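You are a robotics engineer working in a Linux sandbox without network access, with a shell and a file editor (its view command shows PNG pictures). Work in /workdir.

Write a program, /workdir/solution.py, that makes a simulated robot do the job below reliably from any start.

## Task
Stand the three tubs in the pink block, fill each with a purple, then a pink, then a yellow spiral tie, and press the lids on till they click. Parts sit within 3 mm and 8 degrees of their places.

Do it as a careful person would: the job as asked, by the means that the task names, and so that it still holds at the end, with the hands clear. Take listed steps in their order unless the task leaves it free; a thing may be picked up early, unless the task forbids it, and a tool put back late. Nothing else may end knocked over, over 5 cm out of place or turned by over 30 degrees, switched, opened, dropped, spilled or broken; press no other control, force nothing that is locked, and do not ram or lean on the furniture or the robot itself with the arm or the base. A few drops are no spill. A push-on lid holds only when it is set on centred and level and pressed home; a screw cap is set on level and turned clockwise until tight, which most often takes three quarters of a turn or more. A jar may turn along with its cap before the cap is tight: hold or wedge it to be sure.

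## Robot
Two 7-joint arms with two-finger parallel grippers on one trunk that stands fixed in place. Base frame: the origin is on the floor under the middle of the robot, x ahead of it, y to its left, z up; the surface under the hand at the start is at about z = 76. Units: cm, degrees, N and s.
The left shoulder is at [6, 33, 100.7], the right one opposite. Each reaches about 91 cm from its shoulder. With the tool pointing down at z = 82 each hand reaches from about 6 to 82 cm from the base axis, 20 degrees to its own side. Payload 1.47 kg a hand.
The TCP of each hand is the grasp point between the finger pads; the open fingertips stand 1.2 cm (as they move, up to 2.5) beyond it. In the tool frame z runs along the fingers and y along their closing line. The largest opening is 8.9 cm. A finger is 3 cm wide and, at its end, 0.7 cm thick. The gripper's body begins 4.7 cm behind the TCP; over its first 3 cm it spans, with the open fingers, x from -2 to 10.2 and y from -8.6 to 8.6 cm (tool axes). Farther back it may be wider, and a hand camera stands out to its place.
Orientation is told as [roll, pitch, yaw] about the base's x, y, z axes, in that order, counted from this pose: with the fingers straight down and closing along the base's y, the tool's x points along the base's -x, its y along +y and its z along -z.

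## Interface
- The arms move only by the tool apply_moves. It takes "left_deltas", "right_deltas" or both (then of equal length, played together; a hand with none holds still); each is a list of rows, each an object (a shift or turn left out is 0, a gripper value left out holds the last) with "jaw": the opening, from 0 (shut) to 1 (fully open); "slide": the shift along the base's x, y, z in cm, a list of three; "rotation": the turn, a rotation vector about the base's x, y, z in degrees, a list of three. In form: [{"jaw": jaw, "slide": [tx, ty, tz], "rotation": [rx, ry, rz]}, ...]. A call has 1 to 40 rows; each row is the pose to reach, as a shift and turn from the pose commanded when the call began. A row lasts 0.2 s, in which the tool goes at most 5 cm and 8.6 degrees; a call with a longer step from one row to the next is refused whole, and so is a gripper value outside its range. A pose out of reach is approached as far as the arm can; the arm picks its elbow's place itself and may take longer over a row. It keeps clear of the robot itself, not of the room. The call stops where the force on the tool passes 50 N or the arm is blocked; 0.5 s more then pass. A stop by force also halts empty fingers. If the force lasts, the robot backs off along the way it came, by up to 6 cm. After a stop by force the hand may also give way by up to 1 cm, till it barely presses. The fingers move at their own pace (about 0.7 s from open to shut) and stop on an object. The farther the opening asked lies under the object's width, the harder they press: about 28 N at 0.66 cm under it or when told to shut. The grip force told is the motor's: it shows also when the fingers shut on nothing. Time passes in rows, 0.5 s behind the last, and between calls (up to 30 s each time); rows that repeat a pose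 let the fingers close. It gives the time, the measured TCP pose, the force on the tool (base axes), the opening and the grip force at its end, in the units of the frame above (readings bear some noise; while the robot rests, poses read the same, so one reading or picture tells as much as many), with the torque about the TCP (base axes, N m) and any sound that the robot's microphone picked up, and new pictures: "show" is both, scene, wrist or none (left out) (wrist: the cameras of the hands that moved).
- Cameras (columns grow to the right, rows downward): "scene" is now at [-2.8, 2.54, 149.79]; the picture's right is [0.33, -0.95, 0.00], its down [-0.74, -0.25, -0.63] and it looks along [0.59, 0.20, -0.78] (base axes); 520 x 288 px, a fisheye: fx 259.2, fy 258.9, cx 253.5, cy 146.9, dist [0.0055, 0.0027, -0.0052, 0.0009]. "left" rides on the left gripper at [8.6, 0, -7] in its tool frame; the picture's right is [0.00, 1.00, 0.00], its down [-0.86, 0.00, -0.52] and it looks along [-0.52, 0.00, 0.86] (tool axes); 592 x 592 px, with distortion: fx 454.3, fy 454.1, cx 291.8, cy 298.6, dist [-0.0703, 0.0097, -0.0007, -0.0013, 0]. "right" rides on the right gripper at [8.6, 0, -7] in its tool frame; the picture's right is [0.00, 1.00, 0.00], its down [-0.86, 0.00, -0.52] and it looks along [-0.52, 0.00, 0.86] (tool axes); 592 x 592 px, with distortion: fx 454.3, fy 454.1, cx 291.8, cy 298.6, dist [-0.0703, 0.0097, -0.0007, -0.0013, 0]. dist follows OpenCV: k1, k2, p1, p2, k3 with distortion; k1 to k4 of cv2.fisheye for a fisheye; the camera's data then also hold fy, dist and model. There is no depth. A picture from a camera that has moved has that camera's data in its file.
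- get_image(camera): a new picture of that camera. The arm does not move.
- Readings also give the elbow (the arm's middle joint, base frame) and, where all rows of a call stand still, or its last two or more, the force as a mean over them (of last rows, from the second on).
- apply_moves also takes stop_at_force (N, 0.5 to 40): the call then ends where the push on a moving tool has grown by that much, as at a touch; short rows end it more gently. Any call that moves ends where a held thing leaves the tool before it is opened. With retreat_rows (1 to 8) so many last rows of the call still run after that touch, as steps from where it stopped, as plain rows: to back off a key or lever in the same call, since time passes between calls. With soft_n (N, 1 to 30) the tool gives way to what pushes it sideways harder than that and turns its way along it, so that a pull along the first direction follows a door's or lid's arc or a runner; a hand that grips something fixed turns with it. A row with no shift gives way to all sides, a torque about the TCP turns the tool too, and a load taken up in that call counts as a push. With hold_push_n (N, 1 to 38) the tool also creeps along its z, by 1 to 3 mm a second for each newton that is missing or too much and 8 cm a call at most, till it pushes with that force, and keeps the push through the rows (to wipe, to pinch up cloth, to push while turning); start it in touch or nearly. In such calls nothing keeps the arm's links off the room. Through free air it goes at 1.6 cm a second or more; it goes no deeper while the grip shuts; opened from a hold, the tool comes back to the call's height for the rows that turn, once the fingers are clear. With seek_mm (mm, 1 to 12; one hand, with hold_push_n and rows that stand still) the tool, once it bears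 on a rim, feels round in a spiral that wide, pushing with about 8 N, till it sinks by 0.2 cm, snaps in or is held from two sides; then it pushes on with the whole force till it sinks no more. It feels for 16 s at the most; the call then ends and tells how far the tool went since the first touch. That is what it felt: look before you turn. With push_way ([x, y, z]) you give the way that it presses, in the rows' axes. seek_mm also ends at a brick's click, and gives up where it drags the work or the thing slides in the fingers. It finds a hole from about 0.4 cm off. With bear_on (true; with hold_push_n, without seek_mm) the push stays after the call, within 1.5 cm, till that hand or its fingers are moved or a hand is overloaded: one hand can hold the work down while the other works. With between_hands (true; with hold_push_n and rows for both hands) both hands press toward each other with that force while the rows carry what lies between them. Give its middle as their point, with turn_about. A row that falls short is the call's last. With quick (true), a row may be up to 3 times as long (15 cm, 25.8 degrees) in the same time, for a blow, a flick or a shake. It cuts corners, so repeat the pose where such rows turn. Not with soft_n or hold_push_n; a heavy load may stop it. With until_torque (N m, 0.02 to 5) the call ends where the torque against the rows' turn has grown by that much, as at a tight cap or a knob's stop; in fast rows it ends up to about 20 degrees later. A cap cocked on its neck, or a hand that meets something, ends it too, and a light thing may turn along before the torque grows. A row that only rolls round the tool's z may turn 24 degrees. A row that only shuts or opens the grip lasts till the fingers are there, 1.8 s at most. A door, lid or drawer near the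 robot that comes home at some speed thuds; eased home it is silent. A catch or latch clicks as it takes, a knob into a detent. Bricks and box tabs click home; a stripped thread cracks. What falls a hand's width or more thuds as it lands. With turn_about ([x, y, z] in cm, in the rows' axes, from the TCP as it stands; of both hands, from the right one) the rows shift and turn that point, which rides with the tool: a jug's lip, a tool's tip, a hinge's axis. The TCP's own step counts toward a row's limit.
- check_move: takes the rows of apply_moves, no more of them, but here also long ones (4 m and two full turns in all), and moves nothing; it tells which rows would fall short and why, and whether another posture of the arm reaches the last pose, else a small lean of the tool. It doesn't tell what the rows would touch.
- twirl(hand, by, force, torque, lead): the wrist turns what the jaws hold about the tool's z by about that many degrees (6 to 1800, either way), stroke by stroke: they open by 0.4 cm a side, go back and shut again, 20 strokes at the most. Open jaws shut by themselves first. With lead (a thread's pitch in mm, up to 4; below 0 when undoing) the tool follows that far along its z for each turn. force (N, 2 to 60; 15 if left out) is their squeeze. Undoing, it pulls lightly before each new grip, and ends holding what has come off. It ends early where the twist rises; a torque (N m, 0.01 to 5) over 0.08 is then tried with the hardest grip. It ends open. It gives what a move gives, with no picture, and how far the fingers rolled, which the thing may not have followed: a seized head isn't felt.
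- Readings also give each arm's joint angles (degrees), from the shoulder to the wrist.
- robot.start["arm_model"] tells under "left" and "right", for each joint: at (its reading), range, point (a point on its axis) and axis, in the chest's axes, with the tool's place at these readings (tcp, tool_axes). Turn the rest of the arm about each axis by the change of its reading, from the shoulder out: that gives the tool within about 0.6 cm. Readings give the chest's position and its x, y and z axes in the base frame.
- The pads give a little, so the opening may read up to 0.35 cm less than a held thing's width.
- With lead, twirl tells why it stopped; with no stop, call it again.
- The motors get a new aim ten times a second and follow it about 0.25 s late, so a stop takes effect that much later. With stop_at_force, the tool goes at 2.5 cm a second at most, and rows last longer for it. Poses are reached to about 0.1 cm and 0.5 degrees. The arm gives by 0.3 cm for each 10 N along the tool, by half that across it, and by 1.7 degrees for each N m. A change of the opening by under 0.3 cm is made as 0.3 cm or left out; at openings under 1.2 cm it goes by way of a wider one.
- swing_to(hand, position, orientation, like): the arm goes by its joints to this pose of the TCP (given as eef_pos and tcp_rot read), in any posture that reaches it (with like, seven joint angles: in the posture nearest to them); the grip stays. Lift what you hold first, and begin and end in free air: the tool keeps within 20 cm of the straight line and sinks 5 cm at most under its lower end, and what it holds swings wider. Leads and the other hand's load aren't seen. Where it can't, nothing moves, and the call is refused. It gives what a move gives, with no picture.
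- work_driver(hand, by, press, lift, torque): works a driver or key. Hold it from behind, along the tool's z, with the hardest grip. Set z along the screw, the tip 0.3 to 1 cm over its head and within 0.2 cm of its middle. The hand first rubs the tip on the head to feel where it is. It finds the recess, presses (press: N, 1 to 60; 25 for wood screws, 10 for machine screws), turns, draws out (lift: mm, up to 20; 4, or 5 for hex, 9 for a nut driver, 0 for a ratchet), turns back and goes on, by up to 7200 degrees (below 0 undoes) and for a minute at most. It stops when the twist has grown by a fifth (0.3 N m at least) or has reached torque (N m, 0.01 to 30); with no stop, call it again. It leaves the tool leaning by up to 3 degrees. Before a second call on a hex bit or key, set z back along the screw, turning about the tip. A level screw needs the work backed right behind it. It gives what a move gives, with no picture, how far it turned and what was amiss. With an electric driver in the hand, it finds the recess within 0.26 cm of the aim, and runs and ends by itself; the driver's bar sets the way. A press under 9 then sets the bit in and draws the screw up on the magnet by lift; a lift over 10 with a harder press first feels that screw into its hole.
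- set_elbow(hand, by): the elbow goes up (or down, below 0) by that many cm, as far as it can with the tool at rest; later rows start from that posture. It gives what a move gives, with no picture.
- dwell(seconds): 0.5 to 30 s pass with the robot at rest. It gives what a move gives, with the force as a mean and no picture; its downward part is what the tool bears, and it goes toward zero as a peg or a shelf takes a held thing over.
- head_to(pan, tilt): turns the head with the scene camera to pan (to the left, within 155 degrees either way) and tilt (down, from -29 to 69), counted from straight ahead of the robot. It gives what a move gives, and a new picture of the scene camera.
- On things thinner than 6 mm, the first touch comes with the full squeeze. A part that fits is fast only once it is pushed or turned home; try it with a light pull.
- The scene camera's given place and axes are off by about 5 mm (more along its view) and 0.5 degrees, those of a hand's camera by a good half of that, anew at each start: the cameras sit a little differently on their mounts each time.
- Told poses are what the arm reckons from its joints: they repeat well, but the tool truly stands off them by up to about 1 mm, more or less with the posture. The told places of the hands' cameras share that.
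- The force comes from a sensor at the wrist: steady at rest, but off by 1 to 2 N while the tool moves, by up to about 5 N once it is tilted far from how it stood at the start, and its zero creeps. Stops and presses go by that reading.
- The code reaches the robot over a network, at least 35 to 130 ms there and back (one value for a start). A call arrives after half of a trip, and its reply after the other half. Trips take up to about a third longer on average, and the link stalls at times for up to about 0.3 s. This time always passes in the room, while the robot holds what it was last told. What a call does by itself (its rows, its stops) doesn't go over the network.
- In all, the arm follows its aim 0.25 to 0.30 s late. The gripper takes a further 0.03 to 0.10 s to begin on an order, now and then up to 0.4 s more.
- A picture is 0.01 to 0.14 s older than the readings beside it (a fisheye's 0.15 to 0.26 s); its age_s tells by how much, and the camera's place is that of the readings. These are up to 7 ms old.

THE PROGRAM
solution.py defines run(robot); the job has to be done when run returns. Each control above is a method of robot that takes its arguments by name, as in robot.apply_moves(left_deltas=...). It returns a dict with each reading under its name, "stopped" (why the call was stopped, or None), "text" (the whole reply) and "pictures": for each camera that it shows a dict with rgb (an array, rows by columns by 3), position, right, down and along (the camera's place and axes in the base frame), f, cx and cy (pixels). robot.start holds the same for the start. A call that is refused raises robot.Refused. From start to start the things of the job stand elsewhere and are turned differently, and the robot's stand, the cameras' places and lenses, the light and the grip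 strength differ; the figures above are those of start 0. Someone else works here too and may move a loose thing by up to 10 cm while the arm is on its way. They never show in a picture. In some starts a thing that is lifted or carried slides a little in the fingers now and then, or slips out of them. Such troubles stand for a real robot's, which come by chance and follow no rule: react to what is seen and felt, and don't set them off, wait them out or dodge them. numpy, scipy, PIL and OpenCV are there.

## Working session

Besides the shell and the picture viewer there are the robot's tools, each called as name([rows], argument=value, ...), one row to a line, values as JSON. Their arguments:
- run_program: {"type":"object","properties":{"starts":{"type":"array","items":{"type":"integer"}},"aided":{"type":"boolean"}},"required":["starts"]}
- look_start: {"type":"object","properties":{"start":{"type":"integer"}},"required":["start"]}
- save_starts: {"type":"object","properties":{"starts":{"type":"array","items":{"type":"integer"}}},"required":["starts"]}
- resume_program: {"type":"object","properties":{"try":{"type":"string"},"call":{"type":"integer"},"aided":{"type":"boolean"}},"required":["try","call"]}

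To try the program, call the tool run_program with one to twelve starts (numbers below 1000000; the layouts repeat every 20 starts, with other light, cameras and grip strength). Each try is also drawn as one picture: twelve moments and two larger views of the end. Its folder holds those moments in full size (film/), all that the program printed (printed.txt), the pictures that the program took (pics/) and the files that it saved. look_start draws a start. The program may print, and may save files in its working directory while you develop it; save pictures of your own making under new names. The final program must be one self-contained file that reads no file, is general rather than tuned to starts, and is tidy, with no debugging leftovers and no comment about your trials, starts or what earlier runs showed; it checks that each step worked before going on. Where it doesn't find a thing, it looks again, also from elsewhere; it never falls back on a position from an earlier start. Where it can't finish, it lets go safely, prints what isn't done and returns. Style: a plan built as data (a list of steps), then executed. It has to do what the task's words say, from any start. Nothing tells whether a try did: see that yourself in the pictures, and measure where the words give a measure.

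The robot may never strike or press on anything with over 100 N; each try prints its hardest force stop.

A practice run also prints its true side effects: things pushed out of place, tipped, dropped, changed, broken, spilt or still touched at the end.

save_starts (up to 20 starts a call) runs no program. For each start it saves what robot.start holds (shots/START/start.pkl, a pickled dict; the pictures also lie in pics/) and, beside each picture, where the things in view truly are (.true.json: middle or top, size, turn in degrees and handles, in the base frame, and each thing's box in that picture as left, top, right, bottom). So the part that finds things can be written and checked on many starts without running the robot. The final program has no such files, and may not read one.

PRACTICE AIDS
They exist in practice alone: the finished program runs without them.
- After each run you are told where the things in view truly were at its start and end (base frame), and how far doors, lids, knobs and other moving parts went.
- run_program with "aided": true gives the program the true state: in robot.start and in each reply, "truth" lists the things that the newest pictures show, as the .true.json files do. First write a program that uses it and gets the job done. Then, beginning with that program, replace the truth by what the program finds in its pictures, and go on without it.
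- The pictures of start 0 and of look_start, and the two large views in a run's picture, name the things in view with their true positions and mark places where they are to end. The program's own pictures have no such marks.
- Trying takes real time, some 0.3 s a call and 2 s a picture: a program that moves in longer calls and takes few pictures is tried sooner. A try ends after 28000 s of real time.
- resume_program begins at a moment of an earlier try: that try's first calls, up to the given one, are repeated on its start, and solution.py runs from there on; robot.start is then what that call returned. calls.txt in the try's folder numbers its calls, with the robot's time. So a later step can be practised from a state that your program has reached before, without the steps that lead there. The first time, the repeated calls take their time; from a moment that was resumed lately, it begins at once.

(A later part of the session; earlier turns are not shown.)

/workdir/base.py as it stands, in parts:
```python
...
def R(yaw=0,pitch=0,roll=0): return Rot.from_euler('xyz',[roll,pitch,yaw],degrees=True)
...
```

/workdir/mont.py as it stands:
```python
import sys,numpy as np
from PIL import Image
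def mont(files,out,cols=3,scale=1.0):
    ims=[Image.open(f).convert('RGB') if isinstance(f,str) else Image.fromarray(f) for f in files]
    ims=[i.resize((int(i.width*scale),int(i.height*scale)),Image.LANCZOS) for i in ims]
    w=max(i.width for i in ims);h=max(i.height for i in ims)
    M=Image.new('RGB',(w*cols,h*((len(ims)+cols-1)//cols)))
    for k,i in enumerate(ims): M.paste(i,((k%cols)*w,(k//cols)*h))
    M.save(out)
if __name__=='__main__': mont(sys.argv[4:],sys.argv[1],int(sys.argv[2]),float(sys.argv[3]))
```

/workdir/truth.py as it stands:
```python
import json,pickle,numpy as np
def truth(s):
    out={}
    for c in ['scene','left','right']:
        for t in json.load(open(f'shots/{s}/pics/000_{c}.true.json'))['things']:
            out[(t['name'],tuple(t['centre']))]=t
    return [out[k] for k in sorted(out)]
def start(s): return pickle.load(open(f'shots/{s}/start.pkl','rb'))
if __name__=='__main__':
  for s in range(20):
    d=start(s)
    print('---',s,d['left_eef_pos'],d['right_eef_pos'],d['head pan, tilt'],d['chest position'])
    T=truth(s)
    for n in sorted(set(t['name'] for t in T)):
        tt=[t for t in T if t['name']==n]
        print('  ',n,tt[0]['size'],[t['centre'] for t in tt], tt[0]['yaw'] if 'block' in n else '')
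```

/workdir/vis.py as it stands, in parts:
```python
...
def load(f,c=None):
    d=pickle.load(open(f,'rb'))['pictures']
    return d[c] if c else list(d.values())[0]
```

View /tmp/m.png

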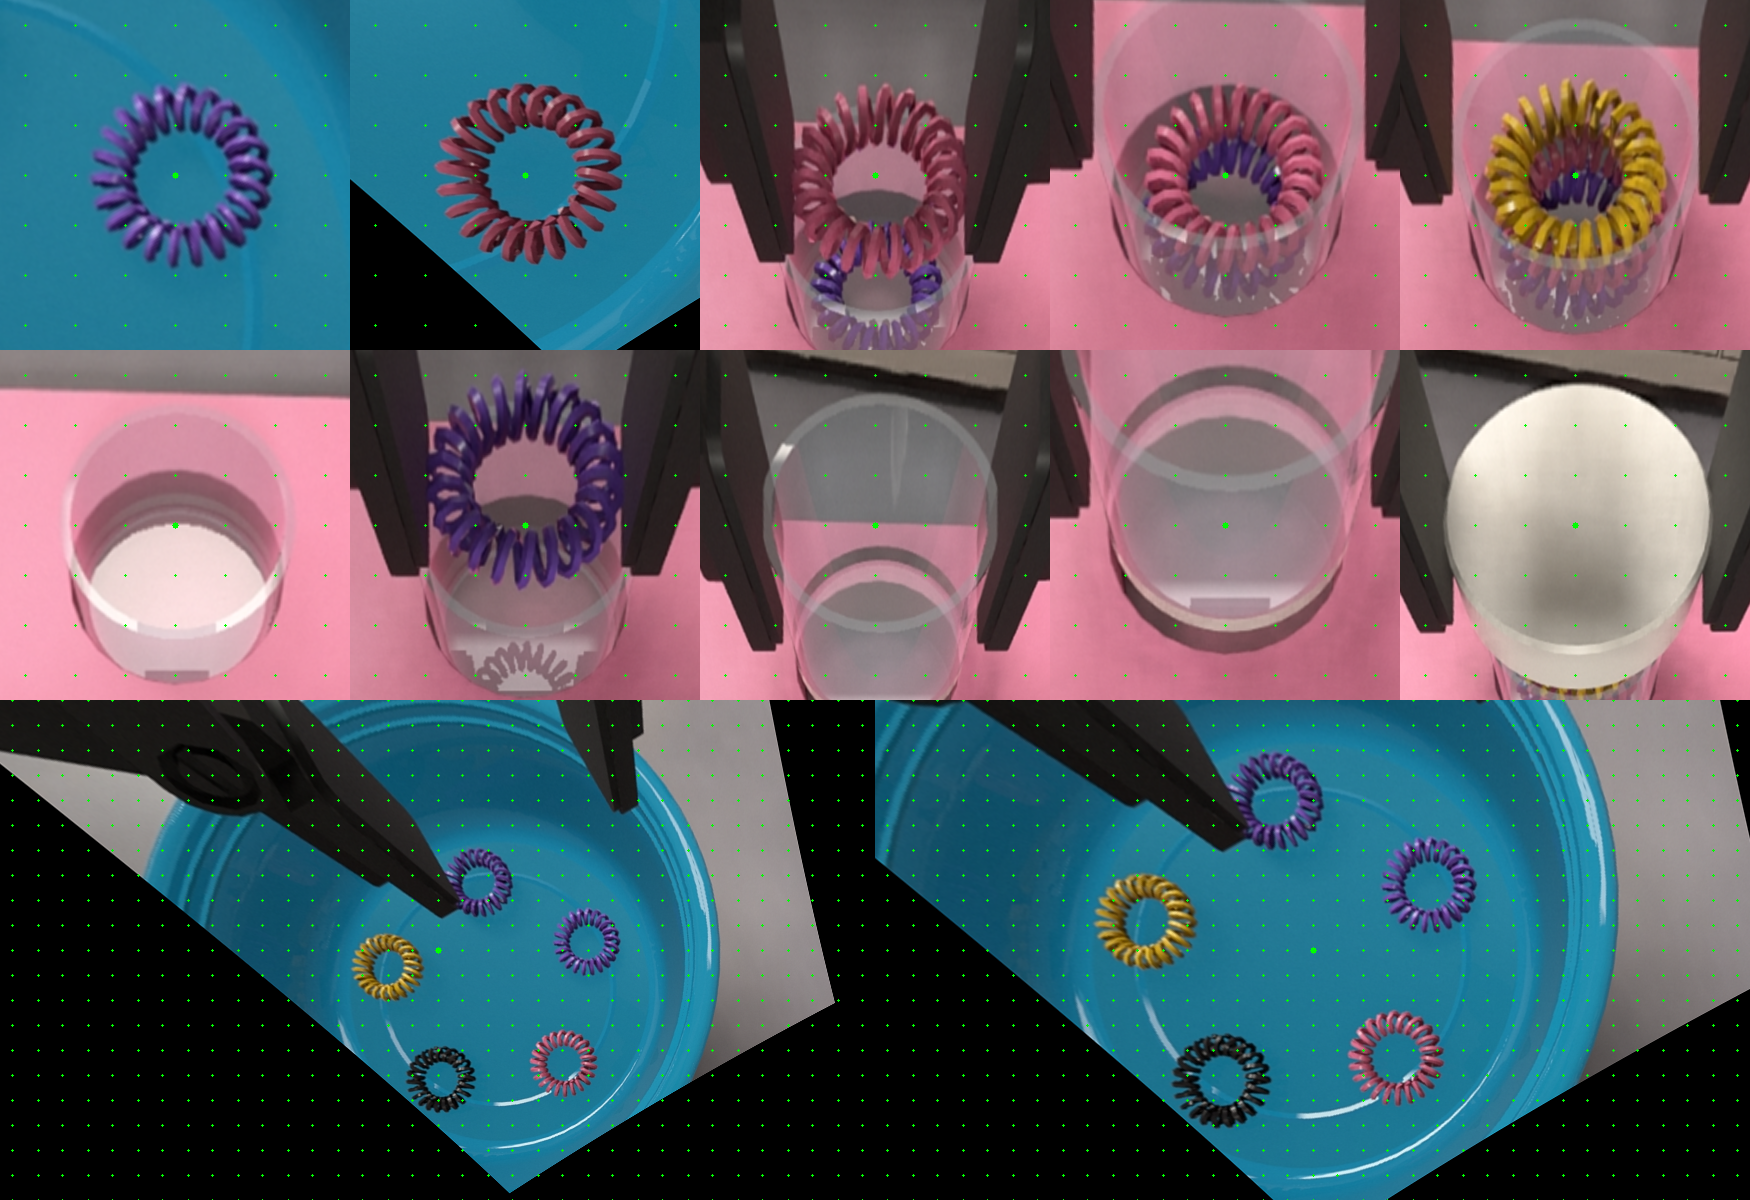

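```bash
mkdir -p /workdir/src; cd /workdir; cat > src/a_head.py <<'E'
"""Builds the spiral tie display: three tubs in the block, three ties in each, lids pressed on.

Lengths are in cm, angles in degrees and forces in N, in the base frame unless said otherwise.
"""
from dataclasses import dataclass, field

import cv2
import numpy as np
from scipy.ndimage import gaussian_filter, gaussian_filter1d, maximum_filter
from scipy.optimize import least_squares
from scipy.signal import fftconvolve
from scipy.spatial.transform import Rotation

# The parts.
TABLE = 76.0
BLOCK_LENGTH, BLOCK_WIDTH, BLOCK_TOP = 24.4, 8.4, TABLE + 2.0
SOCKET_PITCH, SOCKET_RADIUS, SOCKET_FLOOR = 7.8, 2.43, TABLE + 0.6
TUB_RADIUS, TUB_WALL, TUB_HEIGHT, TUB_FLOOR = 2.31, 0.21, 3.6, 0.4
RIM_TOP = SOCKET_FLOOR + TUB_HEIGHT
LID_RADIUS, LID_FACE_RADIUS, LID_HEIGHT, LID_TOP = 2.72, 2.6, 1.25, RIM_TOP + 0.42
TIE_RING, TIE_COIL, TIE_TURNS = 1.36, 0.46, 22
BASIN_FLOOR, BASIN_TOP = TABLE + 0.42, TABLE + 6.0
BASIN_FLOOR_RADIUS, BASIN_MOUTH_RADIUS, BASIN_RADIUS = 8.5, 10.4, 11.5
CARD_WIDTH, CARD_DEPTH, CARD_HEIGHT = 42.0, 19.3, 26.5
COLOURS = ("purple", "pink", "yellow")

# The hands, in the tool frame.
FULL_OPENING = 8.88
CAMERA_PLACE = np.array([8.58, 0.0, -7.04])
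CAMERA_AXES = np.array([[0, 1, 0], [-0.8562, 0, -0.5166], [-0.5166, 0, 0.8562]]).T
# Straight edges of a finger's outline, from the middle of its pad's tip: (from, to, samples).
FINGER_EDGES = (
    ((-1.52, 0.015, -0.6), (-1.52, 0.015, -3.1), 12),
    ((1.05, 0.004, -0.193), (-1.05, 0.004, -0.193), 10),
    ((1.5, 0.56, -0.244), (1.5, 0.32, -0.244), 4),
    ((1.57, 0.688, -1.4), (1.57, 0.688, -0.5), 6),
    ((0.757, 1.387, -3.0), (0.757, 1.387, -1.3), 8),
)
# Boxes round a finger and its links, from the same point: (low corner, high corner).
FINGER_BOXES = (
    ((-1.6, 0.0, -4.2), (1.6, 0.7, 0.0)),
    ((-0.8, 0.7, -4.2), (0.8, 1.4, -0.8)),
    ((-1.6, 0.3, -5.4), (1.6, 1.9, -3.9)),
    ((-1.6, 1.0, -7.5), (1.6, 4.3, -4.9)),
)
# Boxes round the gripper's body, its camera and the wrist, from the TCP.
BODY_BOXES = (
    ((-2.0, -5.5, -8.0), (2.0, 5.5, -4.7)),
    ((2.0, -2.2, -10.0), (10.3, 2.2, -4.7)),
    ((-6.0, -3.0, -13.0), (-2.0, 3.0, -7.5)),
    ((-4.5, -5.0, -30.0), (4.5, 5.0, -10.0)),
)
UP = np.array([0.0, 0.0, 1.0])


# ------------------------------------------------------------------------------------ geometry

def unit(vector):
    return vector / np.maximum(np.linalg.norm(vector, axis=-1, keepdims=True), 1e-9)


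def at_height(point, z):
    return np.array([point[0], point[1], z], float)


def apart(a, b):
    """The distance of two points, seen from above."""
    return float(np.hypot(a[0] - b[0], a[1] - b[1]))


def bearing(vector):
    return float(np.degrees(np.arctan2(vector[1], vector[0])))


def turn(axis, angle):
    return Rotation.from_rotvec(np.asarray(axis, float) * angle, degrees=True).as_matrix()


def spokes(count, axis=UP):
    """Unit vectors spread evenly round an axis."""
    first = unit(np.cross([0.0, 1.0, 0.0] if abs(axis[1]) < 0.9 else UP, axis))
    angles = np.linspace(0, 2 * np.pi, count, endpoint=False)[:, None]
    return np.cos(angles) * first + np.sin(angles) * np.cross(axis, first)


def tip_reach(opening):
    """How far the fingertips stand beyond the TCP; their links swing them out as they shut."""
    return float(np.sqrt(5.5 ** 2 - (opening / 2 - 0.9) ** 2) - 3.0)


def on_fingers(points, opening):
    """Points given from a pad's tip, as they lie on the two fingers in the tool frame."""
    points = np.asarray(points, float) + [0, opening / 2, tip_reach(opening)]
    return [points * [1, side, 1] for side in (-1, 1)]


def box_points(low, high, spacing):
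    ticks = [np.linspace(a, b, int(np.ceil((b - a) / spacing)) + 1) for a, b in zip(low, high)]
    return np.stack(np.meshgrid(*ticks), -1).reshape(-1, 3)


@dataclass(eq=False)
class Part:
    """A tub, a lid or a tie (named by its colour), with its middle and its upward axis."""
    name: str
    centre: np.ndarray
    score: float = 1.0
    axis: np.ndarray = field(default_factory=UP.copy)

    @property
    def kind(self):
        return self.name if self.name in ("tub", "lid") else "tie"

    @property
    def radius(self):
        return {"tub": TUB_RADIUS, "lid": LID_RADIUS, "tie": TIE_RING + TIE_COIL}[self.kind]

    @property
    def height(self):
        return {"tub": TUB_HEIGHT, "lid": LID_HEIGHT, "tie": 2 * TIE_COIL}[self.kind]


@dataclass
class Block:
    """The middle of the block's top and the bearing of its short side."""
    top: np.ndarray
    yaw: float

    def socket(self, index):
        return self.top + turn(UP, self.yaw)[:, 1] * SOCKET_PITCH * (1 - index)

    def outline(self):
        """Points on the edges of the top face, and the way off that face at each."""
        points, outward = [], []
        for side in (-1, 1):
            for t in np.linspace(-0.47, 0.47, 40):
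                points.append([side * BLOCK_WIDTH / 2, t * BLOCK_LENGTH, 0])
                outward.append([side, 0, 0])
            for t in np.linspace(-0.42, 0.42, 16):
                points.append([t * BLOCK_WIDTH, side * BLOCK_LENGTH / 2, 0])
                outward.append([0, side, 0])
        for row in (-1, 0, 1):
            points.extend(spokes(30) * SOCKET_RADIUS + [0, row * SOCKET_PITCH, 0])
            outward.extend(-spokes(30))
        axes = turn(UP, self.yaw)
        return np.array(points) @ axes.T + self.top, np.array(outward) @ axes.T


E
cat > src/b_vision.py <<'E'
# -------------------------------------------------------------------------------------- vision

class View:
    """A picture of a hand's camera. mount corrects the camera's told place and axes."""

    def __init__(self, picture, opening, mount, balance):
        self.picture, self.opening = picture, opening
        self.told_axes = np.column_stack([picture[k] for k in ("right", "down", "along")])
        self.tool = self.told_axes @ CAMERA_AXES.T
        self.tcp = picture["position"] - self.tool @ CAMERA_PLACE
        self.remount(mount)
        self.rgb = picture["rgb"].astype(np.float32) * np.float32(balance)
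        self.grey = self.rgb.mean(2)
        self.clear = np.ones(self.grey.shape, np.float32)
        for low, high in FINGER_BOXES:
            for corners in on_fingers(box_points(low, high, 0.5), opening):
                hull = cv2.convexHull(self.project(self.from_tool(corners)).astype(np.int32))
                cv2.fillConvexPoly(self.clear, hull, 0)

    def remount(self, mount):
        self.eye = self.picture["position"] + self.told_axes @ mount[:3]
        self.axes = self.told_axes @ turn(mount[3:], 1)
        return self

    def from_tool(self, points):
        return points @ self.tool.T + self.tcp

    def project(self, points):
        local = (points - self.eye) @ self.axes
        depth = np.maximum(local[..., 2], 1e-3)
        x, y = np.clip(local[..., 0] / depth, -2, 2), np.clip(local[..., 1] / depth, -2, 2)
        k1, k2, p1, p2, k3 = self.picture["dist"]
        r2 = x * x + y * y
        scale = 1 + r2 * (k1 + r2 * (k2 + r2 * k3))
        u = x * scale + 2 * p1 * x * y + p2 * (r2 + 2 * x * x)
        v = y * scale + 2 * p2 * x * y + p1 * (r2 + 2 * y * y)
        return np.stack([self.picture["f"] * u + self.picture["cx"],
                         self.picture["fy"] * v + self.picture["cy"]], -1)

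    def seen(self, points):
        """Which points lie in the picture and not behind a finger."""
        return sample(self.clear, self.project(points)) > 0.99

    def normals(self, points, tangents, outward):
        """The pixels of edge points, and the unit vectors across the edge on its outward side."""
        pixels = self.project(points)
        across = unit(self.project(points + 0.01 * tangents) - pixels)[..., ::-1] * [1, -1]
        side = np.sum((self.project(points + 0.01 * outward) - pixels) * across, -1, keepdims=True)
        return pixels, np.where(side < 0, -across, across)

    def colour(self, name):
        """An image that is 1 where the picture has that colour."""
        hue, saturation, value = cv2.split(cv2.cvtColor(cv2.blur(self.rgb, (3, 3)), cv2.COLOR_RGB2HSV))
        if name == "black":
            return (value < 0.45 * np.median(value)) * self.clear
        middle, spread, least, most = {
            "purple": (268, 32, 0.25, 1), "pink": (338, 30, 0.22, 1), "yellow": (46, 20, 0.42, 1),
            "blue": (197, 20, 0.4, 1), "block": (325, 42, 0.16, 1), "cream": (42, 30, 0.05, 0.36),
        }[name]
        in_hue = np.abs((hue - middle + 180) % 360 - 180) < spread
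        return (in_hue & (saturation >= least) & (saturation <= most) & (value > 20)) * self.clear


def sample(image, pixels):
    """The image's values at pixels of any array shape; zero outside of it."""
    flat = pixels.reshape(-1, 2).astype(np.float32)
    rows = np.pad(flat, ((0, -len(flat) % 512), (0, 0))).reshape(-1, 512, 2)
    values = cv2.remap(image, rows, None, cv2.INTER_LINEAR)
    return values.reshape(-1, *image.shape[2:])[:len(flat)].reshape(pixels.shape[:-1] + image.shape[2:])


def find_steps(image, pixels, across, reach):
    """Where the image falls most steeply along each normal within reach, and how steeply."""
    offsets = np.arange(-reach - 2, reach + 2.01, 0.5)
    profiles = sample(image, pixels[:, None] + offsets[:, None] * across[:, None])
    fall = -2 * gaussian_filter1d(profiles, 1.6, axis=1, order=1)
    rows, best = np.arange(len(pixels)), fall[:, 4:-4].argmax(1) + 4
    before, peak, after = fall[rows, best - 1], fall[rows, best], fall[rows, best + 1]
    shift = offsets[best] + 0.25 * (before - after) / np.minimum(before - 2 * peak + after, -1e-6)
    inside = (pixels.min(1) > reach + 3) & (pixels.max(1) < min(image.shape) - reach - 4)
    return pixels + shift[:, None] * across, peak * (inside & (peak >= before) & (peak >= after))


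def calibrate(views):
    """Finds how a camera really sits on its hand from the outline of the open fingers."""
    edges = [np.linspace(a, b, count) for a, b, count in FINGER_EDGES]
    along = np.concatenate([np.gradient(edge, axis=0) for edge in edges])
    view = views[0].remount(np.zeros(6))
    points = view.from_tool(np.concatenate(on_fingers(np.concatenate(edges), view.opening)))
    tangents = np.concatenate([-along * [1, -1, 1], along]) @ view.tool.T
    inward = np.cross(tangents, points - view.eye)
    image = np.mean([each.grey for each in views], 0)

    across = view.normals(points, tangents, inward)[1]
    shifts = box_points((-1, -1, -1), (1, 1, 1), 0.08) * [1, 1, 1.8]
    pixels = view.project(points - (shifts @ view.told_axes.T)[:, None])
    soft = gaussian_filter(np.log(image + 10), 1.5)
    contrast = sample(soft, pixels - 4 * across) - sample(soft, pixels + 4 * across)
    mount = np.r_[shifts[np.clip(contrast, -0.7, 0.7).mean(1).argmax()], 0, 0, 0]
    likely_error = np.array([0.2, 0.2, 0.45, 0.25, 0.25, 0.25])
    for reach in (7, 4, 2):
        pixels, across = view.remount(mount).normals(points, tangents, inward)
        found, strength = find_steps(image, pixels, across, reach)

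        def misfit(guess):
            gaps = np.sum((view.remount(guess).project(points) - found) * across, 1)
            return np.r_[gaps[strength > 4], 0.4 * guess / likely_error]

        mount = least_squares(misfit, mount, loss="soft_l1", f_scale=reach / 3).x
    return mount


def white_balance(views):
    """The gains that turn the table, which fills most of these views, grey."""
    pixels = np.concatenate([view.rgb[view.clear > 0][::7] for view in views])
    dull = pixels[(np.ptp(pixels, axis=1) < 0.3 * pixels.max(1)) & (pixels.max(1) < 245)]
    tint = np.median(dull / dull.mean(1, keepdims=True), 0)
    return 1 / tint


class Chart:
    """A level grid over the table, on which pictures are laid out as if seen from above."""

    def __init__(self, low, high, cell=0.1):
        self.low, self.cell = np.array(low[:2], float), cell
        ticks = [np.arange(low[k], high[k], cell) for k in (0, 1)]
        self.xy = np.stack(np.meshgrid(*ticks, indexing="ij"), -1)

    def pixels(self, view, z):
        return view.project(np.dstack([self.xy, np.full(self.xy.shape[:2], z)]))

    def ring_mean(self, image, inner, outer, harmonic=0):
        """For each cell, the mean of the image over a ring round it, or a harmonic along the ring."""
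        half = int(outer / self.cell) + 2
        x, y = np.mgrid[-half:half + 1, -half:half + 1] * self.cell
        radius = np.hypot(x, y)
        kernel = np.clip(np.minimum(radius - inner, outer - radius) / self.cell + 0.5, 0, 1)
        kernel = kernel / kernel.sum() * (np.exp(-1j * harmonic * np.arctan2(y, x)) if harmonic else 1)
        return fftconvolve(image, kernel, "same")

    def circle_votes(self, view, z, inner, outer):
        """For each cell, how much of a ring at height z is covered by edges that run round it."""
        pixels = self.pixels(view, z)
        valid = cv2.erode(sample(view.clear, pixels), np.ones((9, 9))) > 0.99
        if not valid.any():
            return np.zeros(valid.shape)
        image = np.log(sample(gaussian_filter(view.grey, 0.6), pixels) + 20)
        slope = gaussian_filter(image, 0.8, (1, 0)) + 1j * gaussian_filter(image, 0.8, (0, 1))
        grain = 2.5 * np.median(np.abs(slope[valid])) + 1e-3
        return self.ring_mean(valid * slope ** 2 / (np.abs(slope) ** 2 + grain ** 2), inner, outer, 2).real

    def peaks(self, score, least, spacing):
        """The places and scores of the score's local maxima, best first."""
        top = (score == maximum_filter(score, int(2 * spacing / self.cell) | 1)) & (score > least)
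        return sorted(zip(self.xy[top], score[top]), key=lambda peak: -peak[1])


def spot_tubs(view, chart):
    rim = chart.circle_votes(view, TABLE + TUB_HEIGHT, TUB_RADIUS - TUB_WALL - 0.1, TUB_RADIUS + 0.1)
    foot = chart.circle_votes(view, TABLE + 0.2, TUB_RADIUS - TUB_WALL - 0.1, TUB_RADIUS + 0.1)
    score = np.sqrt(np.clip(rim, 0, 1) * np.clip(foot, 0, 1))
    painted = sample(view.colour("block") + view.colour("blue"), chart.pixels(view, TABLE))
    score *= chart.ring_mean(painted, -1, TUB_RADIUS + 1) < 0.6
    return [Part("tub", at_height(xy, TABLE + TUB_HEIGHT / 2), s) for xy, s in chart.peaks(score, 0.17, 2.5)]


def spot_lids(view, chart):
    score = chart.circle_votes(view, TABLE + LID_HEIGHT, LID_FACE_RADIUS - 0.1, LID_RADIUS + 0.05)
    white = sample(view.rgb.min(2), chart.pixels(view, TABLE + LID_HEIGHT))
    face, around = chart.ring_mean(white, 2.2, 2.5), chart.ring_mean(white, 2.9, 3.3)
    score *= (face > 1.15 * around) & (chart.ring_mean(white, -1, 2.2) > 1.15 * around)
    return [Part("lid", at_height(xy, TABLE + LID_HEIGHT / 2), s) for xy, s in chart.peaks(score, 0.4, 2.5)]


def spot_ties(view, chart, name, floor=BASIN_FLOOR):
    z = floor + TIE_COIL
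    mask = cv2.morphologyEx(sample(view.colour(name), chart.pixels(view, z)), cv2.MORPH_CLOSE,
                            cv2.getStructuringElement(cv2.MORPH_ELLIPSE, (int(0.5 / chart.cell) | 1,) * 2))
    score = (chart.ring_mean(mask, TIE_RING - TIE_COIL, TIE_RING + TIE_COIL)
             - 0.5 * chart.ring_mean(mask, -1, 0.75) - chart.ring_mean(mask, 1.9, 2.5))
    return [Part(name, at_height(xy, z), s) for xy, s in chart.peaks(score, 0.3, 1.5)]


def spot_basins(view, chart):
    pixels = chart.pixels(view, BASIN_TOP)
    blue, valid = sample(view.colour("blue"), pixels), sample(view.clear, pixels)
    score = np.minimum(chart.ring_mean(blue, BASIN_RADIUS - 0.6, BASIN_RADIUS),
                       chart.ring_mean(valid - blue, BASIN_RADIUS, BASIN_RADIUS + 0.6))
    score -= chart.ring_mean(valid - blue, BASIN_RADIUS - 0.6, BASIN_RADIUS)
    return chart.peaks(score, 0.25, 10)


def fit_block(view, block, reaches=(10, 5, 2)):
    """Refines the block's pose on its edges; None if they are not there."""
    def posed(values):
        return Block(values[:3], values[3])

    values = np.r_[at_height(block.top, BLOCK_TOP), block.yaw]
    red = np.ascontiguousarray(view.rgb[..., 0])
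    for reach in reaches:
        points, outward = posed(values).outline()
        pixels, across = view.normals(points, np.cross(outward, UP), outward)
        found, strength = find_steps(red, pixels, across, reach)
        visible = view.seen(points) & view.seen(points + 0.3 * outward)
        used = visible & (strength > 4)
        if used.sum() < 30:
            return None

        def misfit(guess):
            gaps = np.sum((view.project(posed(guess).outline()[0]) - found) * across, 1)
            return np.r_[gaps[used], (guess[2] - BLOCK_TOP) / 0.1]

        fit = least_squares(misfit, values, loss="cauchy", f_scale=reach / 3)
        values = fit.x
    good = np.sum(np.abs(fit.fun) < 1.0) > 0.4 * visible.sum() and abs(values[2] - BLOCK_TOP) < 0.6
    return posed(values) if good else None


def blobs(mask, chart, least_area):
    """The outlines of a chart's patches, in cm, largest first."""
    mask = cv2.morphologyEx(np.uint8(mask > 0.5), cv2.MORPH_OPEN, np.ones((3, 3)))
    outlines = cv2.findContours(mask, cv2.RETR_EXTERNAL, cv2.CHAIN_APPROX_NONE)[0]
    outlines = [np.float32(each[:, 0, ::-1] * chart.cell + chart.low) for each in outlines]
    return sorted((each for each in outlines if cv2.contourArea(each) > least_area),
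                  key=cv2.contourArea, reverse=True)


def spot_block(view, chart):
    pink = sample(view.colour("block"), chart.pixels(view, BLOCK_TOP - 0.8))
    for outline in blobs(pink, chart, 0.5 * BLOCK_LENGTH * BLOCK_WIDTH)[:3]:
        middle, (first, second), angle = cv2.minAreaRect(outline)
        yaw = (angle + (90 if first > second else 0) + 90) % 180 - 90
        block = fit_block(view, Block(at_height(middle, BLOCK_TOP), yaw), (14, 10, 5, 2))
        if block:
            return block
    return None


def spot_card(views, chart):
    """The two ends of the standing leaflet's front foot, or None."""
    cream = sum(sample(cv2.medianBlur(view.colour("cream"), 5), chart.pixels(view, TABLE)) for view in views)
    for outline in blobs(cream, chart, 300)[:1]:
        corners = cv2.approxPolyDP(cv2.convexHull(outline), 0.8, True)[:, 0]
        sides = [(a, b) for a, b in zip(corners, np.roll(corners, 1, 0)) if abs(a[1] - b[1]) > 0.6 * CARD_WIDTH]
        if sides:
            return sorted(min(sides, key=lambda side: side[0][0] + side[1][0]), key=lambda end: end[1])
    return None


E
cat > dev/t_detect.py <<'E'
import sys; sys.path.insert(0,'/workdir')
import pickle,time
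from truth import truth,start
exec(open('src/a_head.py').read()+open('src/b_vision.py').read())
np.set_printoptions(precision=2,suppress=True,linewidth=150)
from collections import defaultdict
S=defaultdict(list);E=defaultdict(list)
def alltruth(s):
    T=[]
    for k in range(s%20,80,20):
        for t in truth(k):
            if not any(u['name']==t['name'] and apart(u['centre'],t['centre'])<.5 for u in T):T.append(t)
    return T
t0=time.time()
for s in range(int(sys.argv[1]),int(sys.argv[2])):
    d=start(s);T=alltruth(s);VV=[]
    for h in('left','right'):
        v=View(d['pictures'][h],d[h+'_opening'],np.zeros(6),np.ones(3))
        v=View(d['pictures'][h],d[h+'_opening'],calibrate([v]),white_balance([v]));VV.append(v)
        ch=Chart(v.eye[:2]-[4,35],v.eye[:2]+[50,35])
        P=spot_tubs(v,ch)+spot_lids(v,ch)+sum([spot_ties(v,ch,c) for c in COLOURS+('black',)],[])
        big=Chart((10,-45),(100,80),.25)
        det=[(p.kind if p.name!='black' else 'black',p.name,p.centre,p.score) for p in P]+[('basin','basin',xy,sc) for xy,sc in spot_basins(v,big)]
        kind=lambda t:{'tie tub':'tub','tub lid':'lid','spiral hair tie':'tie'}.get(t['name'],t['name'].split()[-1])
        for k,n,c,sc in det:
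            m=[t for t in T if kind(t)==k and apart(t['centre'],c)<1]
            S[n,bool(m)].append((round(float(sc),2),s,h,c[:2].round(0).tolist()))
            if m:E[n].append(c[:2]-m[0]['centre'][:2])
        for t in T:
            if kind(t) in('tub','lid','tie') and v.seen(np.array(t['centre'])+spokes(12)*3.3).all() and not any(k==kind(t) and apart(c,t['centre'])<1 for k,n,c,sc in det):print('missed',s,h,t['name'],t['centre'])
        if h=='left':
            b=spot_block(v,big);t=[t for t in T if kind(t)=='block'][0]
            if b is None or apart(b.top,t['centre'])>.35:print('block',s,b,t['centre'])
    c=spot_card(VV,big);t=[t for t in T if t['name']=='leaflet']
    if t:
        t=t[0];R=turn(UP,t['yaw']+90);ends=[np.array(t['centre'])+R@[-9.65,y,0] for y in(-21,21)]
        if c is None: print('no card',s)
        else:E['card'].append(np.r_[c[0]-ends[0][:2],c[1]-ends[1][:2]])
print(time.time()-t0)
for k in sorted(S):
    L=sorted(S[k]);print(k,len(L),np.percentile([l[0] for l in L],[5,25,50,95]),L[:2] if k[1] else L[-4:])
for k in E:print(k,np.mean(E[k],0),np.std(E[k],0),np.abs(E[k]).max(0))
E
python3 dev/t_detect.py 0 40
```

```text
block 5 None [50.9, 15.1, 77.0]
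no card 5
block 10 None [59.4, 21.5, 77.0]
missed 20 right spiral hair tie [46.5, -6.6, 76.9]
missed 20 right spiral hair tie [55.4, -13.1, 76.9]
block 21 None [55.7, 14.2, 77.0]
block 25 None [50.9, 15.1, 77.0]
missed 25 right spiral hair tie [46.5, -19.1, 76.9]
block 33 None [53.4, 18.9, 77.0]
47.25483012199402
('basin', False) 8 [0.27 0.29 0.3  0.48] [(0.31, 15, 'left', [39.0, 44.0]), (0.46, 19, 'right', [36.0, -16.0]), (0.46, 39, 'right', [36.0, -16.0]), (0.49, 24, 'left', [46.0, 48.0])]
('basin', True) 45 [0.28 0.46 0.54 0.66] [(0.25, 8, 'left', [43.0, 48.0]), (0.27, 28, 'left', [43.0, 48.0])]
('black', False) 1 [0.45 0.45 0.45 0.45] [(0.45, 24, 'left', [41.0, 51.0])]
('lid', False) 101 [0.4  0.41 0.42 0.76] [(0.82, 28, 'left', [43.0, 28.0]), (0.83, 12, 'left', [45.0, 17.0]), (0.83, 27, 'left', [49.0, 16.0]), (0.92, 26, 'left', [50.0, 12.0])]
('lid', True) 90 [0.47 0.78 0.97 0.99] [(0.42, 36, 'left', [30.0, 22.0]), (0.44, 26, 'left', [34.0, 24.0])]
('pink', False) 132 [0.31 0.34 0.37 0.45] [(0.46, 28, 'left', [74.0, 22.0]), (0.47, 8, 'left', [73.0, 16.0]), (0.47, 28, 'left', [73.0, 16.0]), (0.48, 30, 'left', [78.0, 36.0])]
('pink', True) 100 [0.37 0.57 0.61 0.73] [(0.33, 10, 'left', [44.0, -4.0]), (0.34, 0, 'left', [44.0, 52.0])]
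('purple', True) 61 [0.38 0.47 0.56 0.66] [(0.3, 31, 'right', [30.0, -20.0]), (0.33, 20, 'right', [44.0, -13.0])]
('tub', False) 877 [0.17 0.19 0.22 0.4 ] [(0.45, 37, 'left', [42.0, 28.0]), (0.46, 26, 'left', [46.0, 21.0]), (0.48, 25, 'left', [51.0, 23.0]), (0.49, 25, 'left', [50.0, 15.0])]
('tub', True) 143 [0.27 0.5  0.57 0.72] [(0.17, 38, 'left', [63.0, 38.0]), (0.19, 7, 'left', [66.0, -4.0])]
('yellow', False) 5 [0.37 0.37 0.38 0.56] [(0.37, 31, 'left', [84.0, 34.0]), (0.38, 5, 'left', [79.0, 38.0]), (0.46, 38, 'left', [77.0, 25.0]), (0.59, 18, 'left', [78.0, 25.0])]
('yellow', True) 80 [0.32 0.4  0.46 0.6 ] [(0.31, 5, 'right', [46.0, -19.0]), (0.31, 21, 'right', [48.0, -15.0])]
tub [-0.08 -0.01] [0.15 0.12] [0.76 0.59]
lid [-0.04  0.04] [0.15 0.12] [0.63 0.38]
purple [-0.01  0.02] [0.12 0.16] [0.31 0.49]
pink [-0.05 -0.06] [0.13 0.14] [0.51 0.39]
yellow [-0.05 -0.08] [0.15 0.11] [0.51 0.35]
basin [-0.11 -0.22] [0.2 0.3] [0.55 0.85]
card [ 7.69  0.3   7.97 -1.2 ] [13.62  4.74 13.66  5.42] [35.26 18.05 40.77 14.52]
```

```bash
cd /workdir; cat > dev/v1.py <<'E'
import sys; sys.path.insert(0,'/workdir')
from truth import truth,start
from mont import mont
exec(open('src/a_head.py').read()+open('src/b_vision.py').read())
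ims=[];ms=[]
for s,h in [(5,'left'),(10,'left'),(21,'left'),(25,'left'),(33,'left'),(20,'right')]:
    d=start(s);v=View(d['pictures'][h],d[h+'_opening'],np.zeros(6),np.ones(3));wb=white_balance([v]);print(wb)
    v=View(d['pictures'][h],d[h+'_opening'],calibrate([v]),wb)
    m=np.zeros((592,592,3),np.uint8);m[v.clear==0]=60
    for c,col in [('cream',(200,200,200)),('block',(255,0,255)),('pink',(255,80,80)),('blue',(0,100,255)),('yellow',(255,255,0)),('purple',(0,255,0))]: m[v.colour(c)>0]=col
    ims.append(np.clip(v.rgb,0,255).astype(np.uint8));ms.append(m)
mont(ims+ms,'/tmp/m.png',6,.55)
E
python3 dev/v1.py
```

```text
[0.9583333 1.0327554 1.0099801]
[0.99784946 1.0246305  0.9769504 ]
[0.93478256 1.0249221  1.0461215 ]
[0.92568994 1.027957   1.0538303 ]
[0.94871795 1.0189126  1.0348259 ]
[0.96774197 1.0238096  1.0116959 ]
```

View /tmp/m.png

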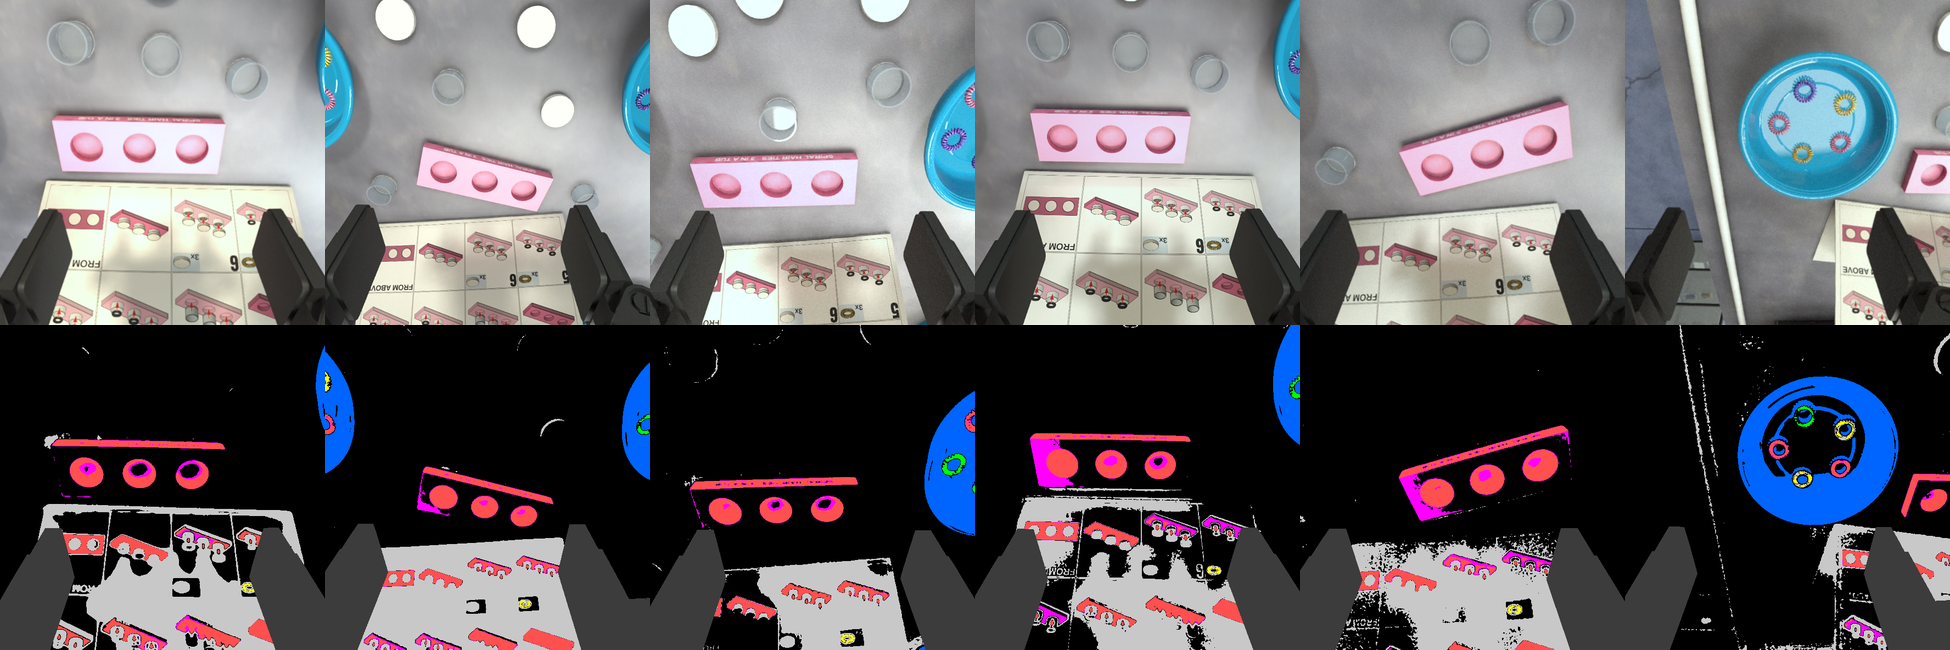

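```bash
cd /workdir; python3 - <<'E'
s=open('src/b_vision.py').read()
a=s.index('    def colour(self, name):');b=s.index('def sample(')
s=s[:a]+'''    def colour(self, name):
        """An image that is 1 where the picture has that colour."""
        if name not in self.masks:
            soft = cv2.GaussianBlur(self.rgb, (0, 0), 1.5 if name in ("block", "card") else 0.6)
            red, green, blue = cv2.split(soft)
            hue, saturation, value = cv2.split(cv2.cvtColor(soft, cv2.COLOR_RGB2HSV))
            if name == "black":
                mask = value < 0.45 * np.median(value)
            elif name == "block":
                mask = ((red + blue) / 2 - green > 0.06 * value + 2) & (red > green + 8)
            elif name == "card":
                mask = (green - blue > 0.035 * value) | (self.picture["rgb"][..., 1] > 242)
            else:
                middle, spread, least = HUES[name]
                mask = (np.abs((hue - middle + 180) % 360 - 180) < spread) & (saturation > least) & (value > 25)
            self.masks[name] = mask * self.clear
        return self.masks[name]


'''+s[b:]
s=s.replace("self.picture, self.opening = picture, opening","self.picture, self.opening, self.masks = picture, opening, {}")
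s=s.replace("""        self.grey = self.rgb.mean(2)
""","""        self.grey = self.rgb.mean(2)
        self.tone = np.log(cv2.GaussianBlur(self.rgb, (0, 0), 0.8) + 20)
        self.grain = float(np.median(np.linalg.norm(self.tone[2:] - self.tone[:-2], axis=2))) + 0.01
""")
s=s.replace("""        return self.ring_mean(valid * slope ** 2 / (np.abs(slope) ** 2 + grain ** 2), inner, outer, 2).real
""","""        steepest = maximum_filter(np.abs(slope), 3)
        return self.ring_mean(valid * slope ** 2 / (steepest ** 2 + grain ** 2), inner, outer, 2).real
""")
a=s.index('def spot_tubs');b=s.index('def spot_basins')
s=s[:a]+'''def round_edges(view, part, with_foot):
    """Points on the edges that a tub or lid shows to this view, their tangents and their spokes."""
    rays = spokes(90, part.axis)
    facing = rays @ unit(np.cross(part.axis, np.cross(view.eye - part.centre, part.axis)))
    top = part.height / 2
    if part.kind == "lid":
        rings = [(LID_RADIUS, top - 0.14, facing < 0.35)]
    else:
        rings = [(TUB_RADIUS, top, facing < 2), (TUB_RADIUS - TUB_WALL, top, facing < 2)]
        rings += [(TUB_RADIUS, -top, facing > 0)] * with_foot
    points = np.concatenate([part.centre + z * part.axis + radius * rays[arc] for radius, z, arc in rings])
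    outward = np.concatenate([rays[arc] for _, _, arc in rings])
    return points, np.cross(part.axis, outward), outward


def edge_agreement(view, part, shifts, with_foot):
    """For each shift of a tub or lid, the share of its edges that the picture shows."""
    points, tangents, outward = round_edges(view, part, with_foot)
    shown = view.seen(points)
    if shown.mean() < 0.4:
        return np.zeros(len(shifts))
    across = view.normals(points[shown], tangents[shown], outward[shown])[1]
    pixels = view.project(points[shown] + shifts[:, None])

    def step(offset, way):
        return np.linalg.norm(sample(view.tone, pixels + offset + way)
                              - sample(view.tone, pixels + offset - way), axis=-1)

    sharp = step(0, across)
    beside = np.maximum(step(1.5 * across, across), step(-1.5 * across, across))
    along = step(0, across[:, ::-1] * [1, -1])
    return np.mean((sharp - along) / (np.maximum(np.maximum(sharp, beside), along) + view.grain), 1)


def tie_agreement(view, part, shifts):
    """For each shift of a tie, how well its colour ends at the outer and inner outline of the ring."""
    rays = spokes(132, part.axis)
    core = part.centre + TIE_RING * rays
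    sideways = unit(np.cross(np.cross(part.axis, rays), core - view.eye))
    mask = gaussian_filter(view.colour(part.name), 1.0)
    score = 0
    for side in (-sideways, sideways):
        for depth in (0.04, 0.12):
            for sign in (1, -1):
                points = core + (TIE_COIL - sign * depth) * side
                score += sign * sample(mask, view.project(points + shifts[:, None])).mean(1)
    return score / 4


def locate(view, part, span=0.5, with_foot=True):
    """The part, shifted level by up to span to where it agrees best with the view."""
    for step in (span / 8, span / 32):
        shifts = box_points((-span, -span, 0), (span, span, 0), step)
        if part.kind == "tie":
            score = tie_agreement(view, part, shifts)
        else:
            score = edge_agreement(view, part, shifts, with_foot)
        part = Part(part.name, part.centre + shifts[score.argmax()], float(score.max()), part.axis)
        span = step * 1.5
    return part


def spot_tubs(view, chart):
    band = TUB_RADIUS - TUB_WALL - 0.1, TUB_RADIUS + 0.1
    rim, foot = chart.circle_votes(view, TABLE + TUB_HEIGHT, *band), chart.circle_votes(view, TABLE + 0.2, *band)
    score = np.sqrt(np.clip(rim, 0, 1) * np.clip(foot, 0, 1))
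    painted = sample(view.colour("block") + view.colour("blue"), chart.pixels(view, TABLE))
    score *= chart.ring_mean(painted, -1, TUB_RADIUS + 1) < 0.6
    return [locate(view, Part("tub", at_height(xy, TABLE + TUB_HEIGHT / 2)), 0.4)
            for xy, _ in chart.peaks(score, 0.1, 2.0)[:8]]


def spot_lids(view, chart):
    white = sample(view.tone.min(2), chart.pixels(view, TABLE + LID_HEIGHT))
    score = chart.circle_votes(view, TABLE + LID_HEIGHT, LID_RADIUS - 0.2, LID_RADIUS + 0.05)
    around = chart.ring_mean(white, 2.9, 3.3) + 0.15
    score *= (chart.ring_mean(white, 2.2, 2.5) > around) & (chart.ring_mean(white, -1, 2.2) > around)
    return [locate(view, Part("lid", at_height(xy, TABLE + LID_HEIGHT / 2)), 0.4)
            for xy, _ in chart.peaks(score, 0.4, 2.5)[:5]]


def spot_ties(view, chart, name, floor=BASIN_FLOOR):
    z = floor + TIE_COIL
    mask = cv2.morphologyEx(sample(view.colour(name), chart.pixels(view, z)), cv2.MORPH_CLOSE,
                            cv2.getStructuringElement(cv2.MORPH_ELLIPSE, (int(0.5 / chart.cell) | 1,) * 2))
    score = (chart.ring_mean(mask, TIE_RING - TIE_COIL, TIE_RING + TIE_COIL)
             - 0.7 * chart.ring_mean(mask, -1, 0.75) - chart.ring_mean(mask, 1.9, 2.5))
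    return [locate(view, Part(name, at_height(xy, z)), 0.4) for xy, _ in chart.peaks(score, 0.25, 1.5)[:5]]


'''+s[b:]
a=s.index('def spot_card')
s=s[:a]+'''def spot_card(views):
    """The middle of the standing leaflet's front foot and the bearing from its front to its back."""
    half, slope = CARD_WIDTH / 2, np.array([CARD_DEPTH / 2, 0, CARD_HEIGHT])
    edges = [([0, y, 0], unit(slope)) for y in np.linspace(1 - half, half - 1, 14)]
    edges += [([0, side * half, 0] + t * slope, [0, -side, 0]) for side in (-1, 1) for t in (0.06, 0.15, 0.3, 0.5)]
    points, inward = np.array(edges).transpose(1, 0, 2)
    best, span = np.array([64.0, 16.0, 0.0]), np.array([24.0, 32.0, 32.0])
    for step in (2.0, 0.8, 0.3):
        poses = best + box_points(-span / [1, 1, 2], span / [1, 1, 2], step) * [1, 1, 2]
        axes = Rotation.from_rotvec(poses * UP, degrees=True).as_matrix().transpose(0, 2, 1)
        score = np.zeros(len(poses))
        for view in views:
            on, off = (view.project((points + way * step * inward) @ axes + poses[:, None] * [1, 1, 0])
                       for way in (1, -1))
            shown = sample(view.clear, on) * sample(view.clear, off)
            score += np.mean(shown * (sample(view.colour("card"), on) - sample(view.colour("card"), off)), 1)
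        best, span = poses[score.argmax()], step * np.array([2, 2, 4])
    return (at_height(best, TABLE), best[2]) if score.max() > 0.3 else None


'''
open('src/b_vision.py','w').write(s)
s=open('src/a_head.py').read()
s=s.replace('''COLOURS = ("purple", "pink", "yellow")
''','''COLOURS = ("purple", "pink", "yellow")
# For each colour: its hue, how far that may be off, and its least saturation.
HUES = {"purple": (266, 32, 0.22), "pink": (336, 34, 0.2), "yellow": (52, 28, 0.25), "blue": (197, 20, 0.3)}
''').replace("LID_RADIUS, LID_FACE_RADIUS, LID_HEIGHT, LID_TOP = 2.72, 2.6, 1.25,","LID_RADIUS, LID_HEIGHT, LID_TOP = 2.72, 1.25,")
open('src/a_head.py','w').write(s)
s=open('dev/t_detect.py').read()
s=s.replace("spot_card(VV,big)","spot_card(VV)").replace("np.r_[c[0]-ends[0][:2],c[1]-ends[1][:2]]","np.r_[c[0][:2]-(ends[0]+ends[1])[:2]/2,c[1]-t['yaw']-90]")
s=s.replace("            m=[t for t in T if kind(t)==k and","            if c[0]>70 and c[1]>-5: continue\n            m=[t for t in T if kind(t)==k and")
open('dev/t_detect.py','w').write(s)
E
python3 dev/t_detect.py 0 40
```

```text
no card 0
no card 2
no card 3
block 5 None [50.9, 15.1, 77.0]
no card 5
no card 6
no card 7
no card 8
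no card 11
no card 12
no card 13
no card 14
no card 16
no card 18
no card 20
no card 22
no card 23
no card 25
no card 26
no card 27
no card 28
no card 31
no card 32
no card 33
no card 34
no card 38
73.05039310455322
('basin', False) 8 [0.27 0.29 0.31 0.48] [(0.32, 4, 'left', [46.0, 47.0]), (0.45, 24, 'left', [46.0, 48.0]), (0.46, 39, 'right', [36.0, -16.0]), (0.49, 19, 'right', [36.0, -16.0])]
('basin', True) 44 [0.27 0.46 0.53 0.64] [(0.26, 8, 'left', [43.0, 48.0]), (0.27, 9, 'left', [36.0, -13.0])]
('black', False) 2 [0.16 0.17 0.19 0.22] [(0.16, 34, 'left', [28.0, 41.0]), (0.22, 24, 'left', [41.0, 51.0])]
('lid', False) 4 [0.55 0.58 0.6  0.67] [(0.54, 11, 'right', [42.0, -1.0]), (0.6, 14, 'left', [49.0, 17.0]), (0.61, 0, 'left', [52.0, 18.0]), (0.68, 26, 'left', [50.0, 12.0])]
('lid', True) 77 [0.89 0.92 0.93 0.95] [(0.86, 14, 'left', [39.0, 36.0]), (0.86, 30, 'right', [33.0, 9.0])]
('pink', False) 49 [0.15 0.18 0.19 0.24] [(0.24, 18, 'left', [64.0, 13.0]), (0.24, 31, 'left', [70.0, 20.0]), (0.25, 5, 'left', [51.0, 7.0]), (0.26, 38, 'left', [64.0, 13.0])]
('pink', True) 103 [0.16 0.26 0.27 0.31] [(0.12, 0, 'left', [53.0, -7.0]), (0.12, 4, 'left', [49.0, -7.0])]
('purple', True) 65 [0.15 0.22 0.25 0.27] [(0.14, 15, 'left', [44.0, 46.0]), (0.14, 19, 'right', [31.0, -18.0])]
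('tub', False) 253 [0.12 0.17 0.25 0.39] [(0.47, 11, 'left', [35.0, 3.0]), (0.47, 21, 'right', [55.0, 5.0]), (0.47, 36, 'left', [31.0, 22.0]), (0.58, 29, 'left', [31.0, 17.0])]
('tub', True) 140 [0.4  0.5  0.54 0.67] [(0.37, 13, 'right', [55.0, -4.0]), (0.37, 30, 'right', [61.0, 1.0])]
('yellow', True) 86 [0.24 0.29 0.3  0.34] [(0.14, 34, 'left', [52.0, -13.0]), (0.16, 39, 'right', [32.0, -12.0])]
tub [-0.06 -0.  ] [0.14 0.12] [0.71 0.49]
lid [-0.06  0.05] [0.11 0.11] [0.43 0.33]
purple [-0.09 -0.  ] [0.18 0.17] [0.38 0.5 ]
pink [-0.04  0.01] [0.18 0.16] [0.61 0.52]
yellow [-0.12 -0.02] [0.16 0.13] [0.64 0.39]
basin [-0.03 -0.17] [0.24 0.29] [0.55 0.85]
card [-20.95 -22.06 -34.09] [0. 0. 0.] [20.95 22.06 34.09]
```

```bash
cd /workdir; python3 - <<'E'
s=open('src/b_vision.py').read()
s=s.replace("""    points, inward = np.array(edges).transpose(1, 0, 2)
""","""    points, inward = np.array(edges).transpose(1, 0, 2)
    points[:, 2] += TABLE
""")
open('src/b_vision.py','w').write(s)
E
cat > dev/v2.py <<'E'
import sys; sys.path.insert(0,'/workdir')
from truth import truth,start
from mont import mont
from vis import load
import pickle
exec(open('src/a_head.py').read()+open('src/b_vision.py').read())
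np.set_printoptions(precision=2,suppress=True,linewidth=150)
d=start(5);h='left';v=View(d['pictures'][h],d[h+'_opening'],np.zeros(6),np.ones(3));v=View(d['pictures'][h],d[h+'_opening'],calibrate([v]),white_balance([v]))
big=Chart((10,-45),(100,80),.25)
pink = sample(v.colour("block"), big.pixels(v, BLOCK_TOP - 0.8))
for o in blobs(pink,big,50):print(cv2.minAreaRect(o),cv2.contourArea(o))
d=start(0);v=View(d['pictures'][h],d[h+'_opening'],np.zeros(6),np.ones(3));m=calibrate([v]);wb=white_balance([v])
for n,name,foot in [('tubgrip','tub',1),('tubover','tub',1),('tubin','tub',0),('tubdone','tub',0),('tie0over','tub',0),('tie0drop','tub',0),('tie1over','tub',0),('tie1drop','tub',0),('tie2over','tub',0),('tie2drop','tub',0)]+[(f'tie{i}{k}',c,0) for i,c in enumerate(COLOURS) for k in('see','grip','over','drop')]+[('lid'+k,'lid',0) for k in 'see grip over on off done'.split()]:
    r=pickle.load(open(f'runs/004_start0/{n}.pkl','rb'));v=View(r['pictures'][h],r['last']['left_opening'],m,wb)
    tn={'tub':'tie tub','lid':'tub lid'}.get(name,'spiral hair tie')
    t=max([t for t in r['truth'] if t['name']==tn and apart(t['centre'],v.tcp)<2],key=lambda t:t['centre'][2])
    c=np.array(t['centre']);c[2]=(c[2]+np.mean(t['foot_top_z']))/2
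    p=locate(v,Part(name,c+[.2,-.15,0]),.5,foot)
    b=fit_block(v,Block(np.array([59.3,19.2,78]),-2)) if c[0]>58 else None
    print(n,name,c,p.centre-c,round(p.score,2),'tool',v.tool.T@(p.centre-v.tcp),b and (b.top,round(b.yaw,2)))
E
python3 dev/v2.py
```

```text
((50.75, 14.875), (24.75, 9.5), 90.0) 82.96875
((96.26461029052734, 30.394882202148438), (18.399599075317383, 5.723405361175537), 53.69550704956055) 71.375Traceback (most recent call last):
  File "/workdir/dev/v2.py", line 14, in <module>
    r=pickle.load(open(f'runs/004_start0/{n}.pkl','rb'));v=View(r['pictures'][h],r['last']['left_opening'],m,wb)
                                                                                 ~^^^^^^^^
KeyError: 'last'
```

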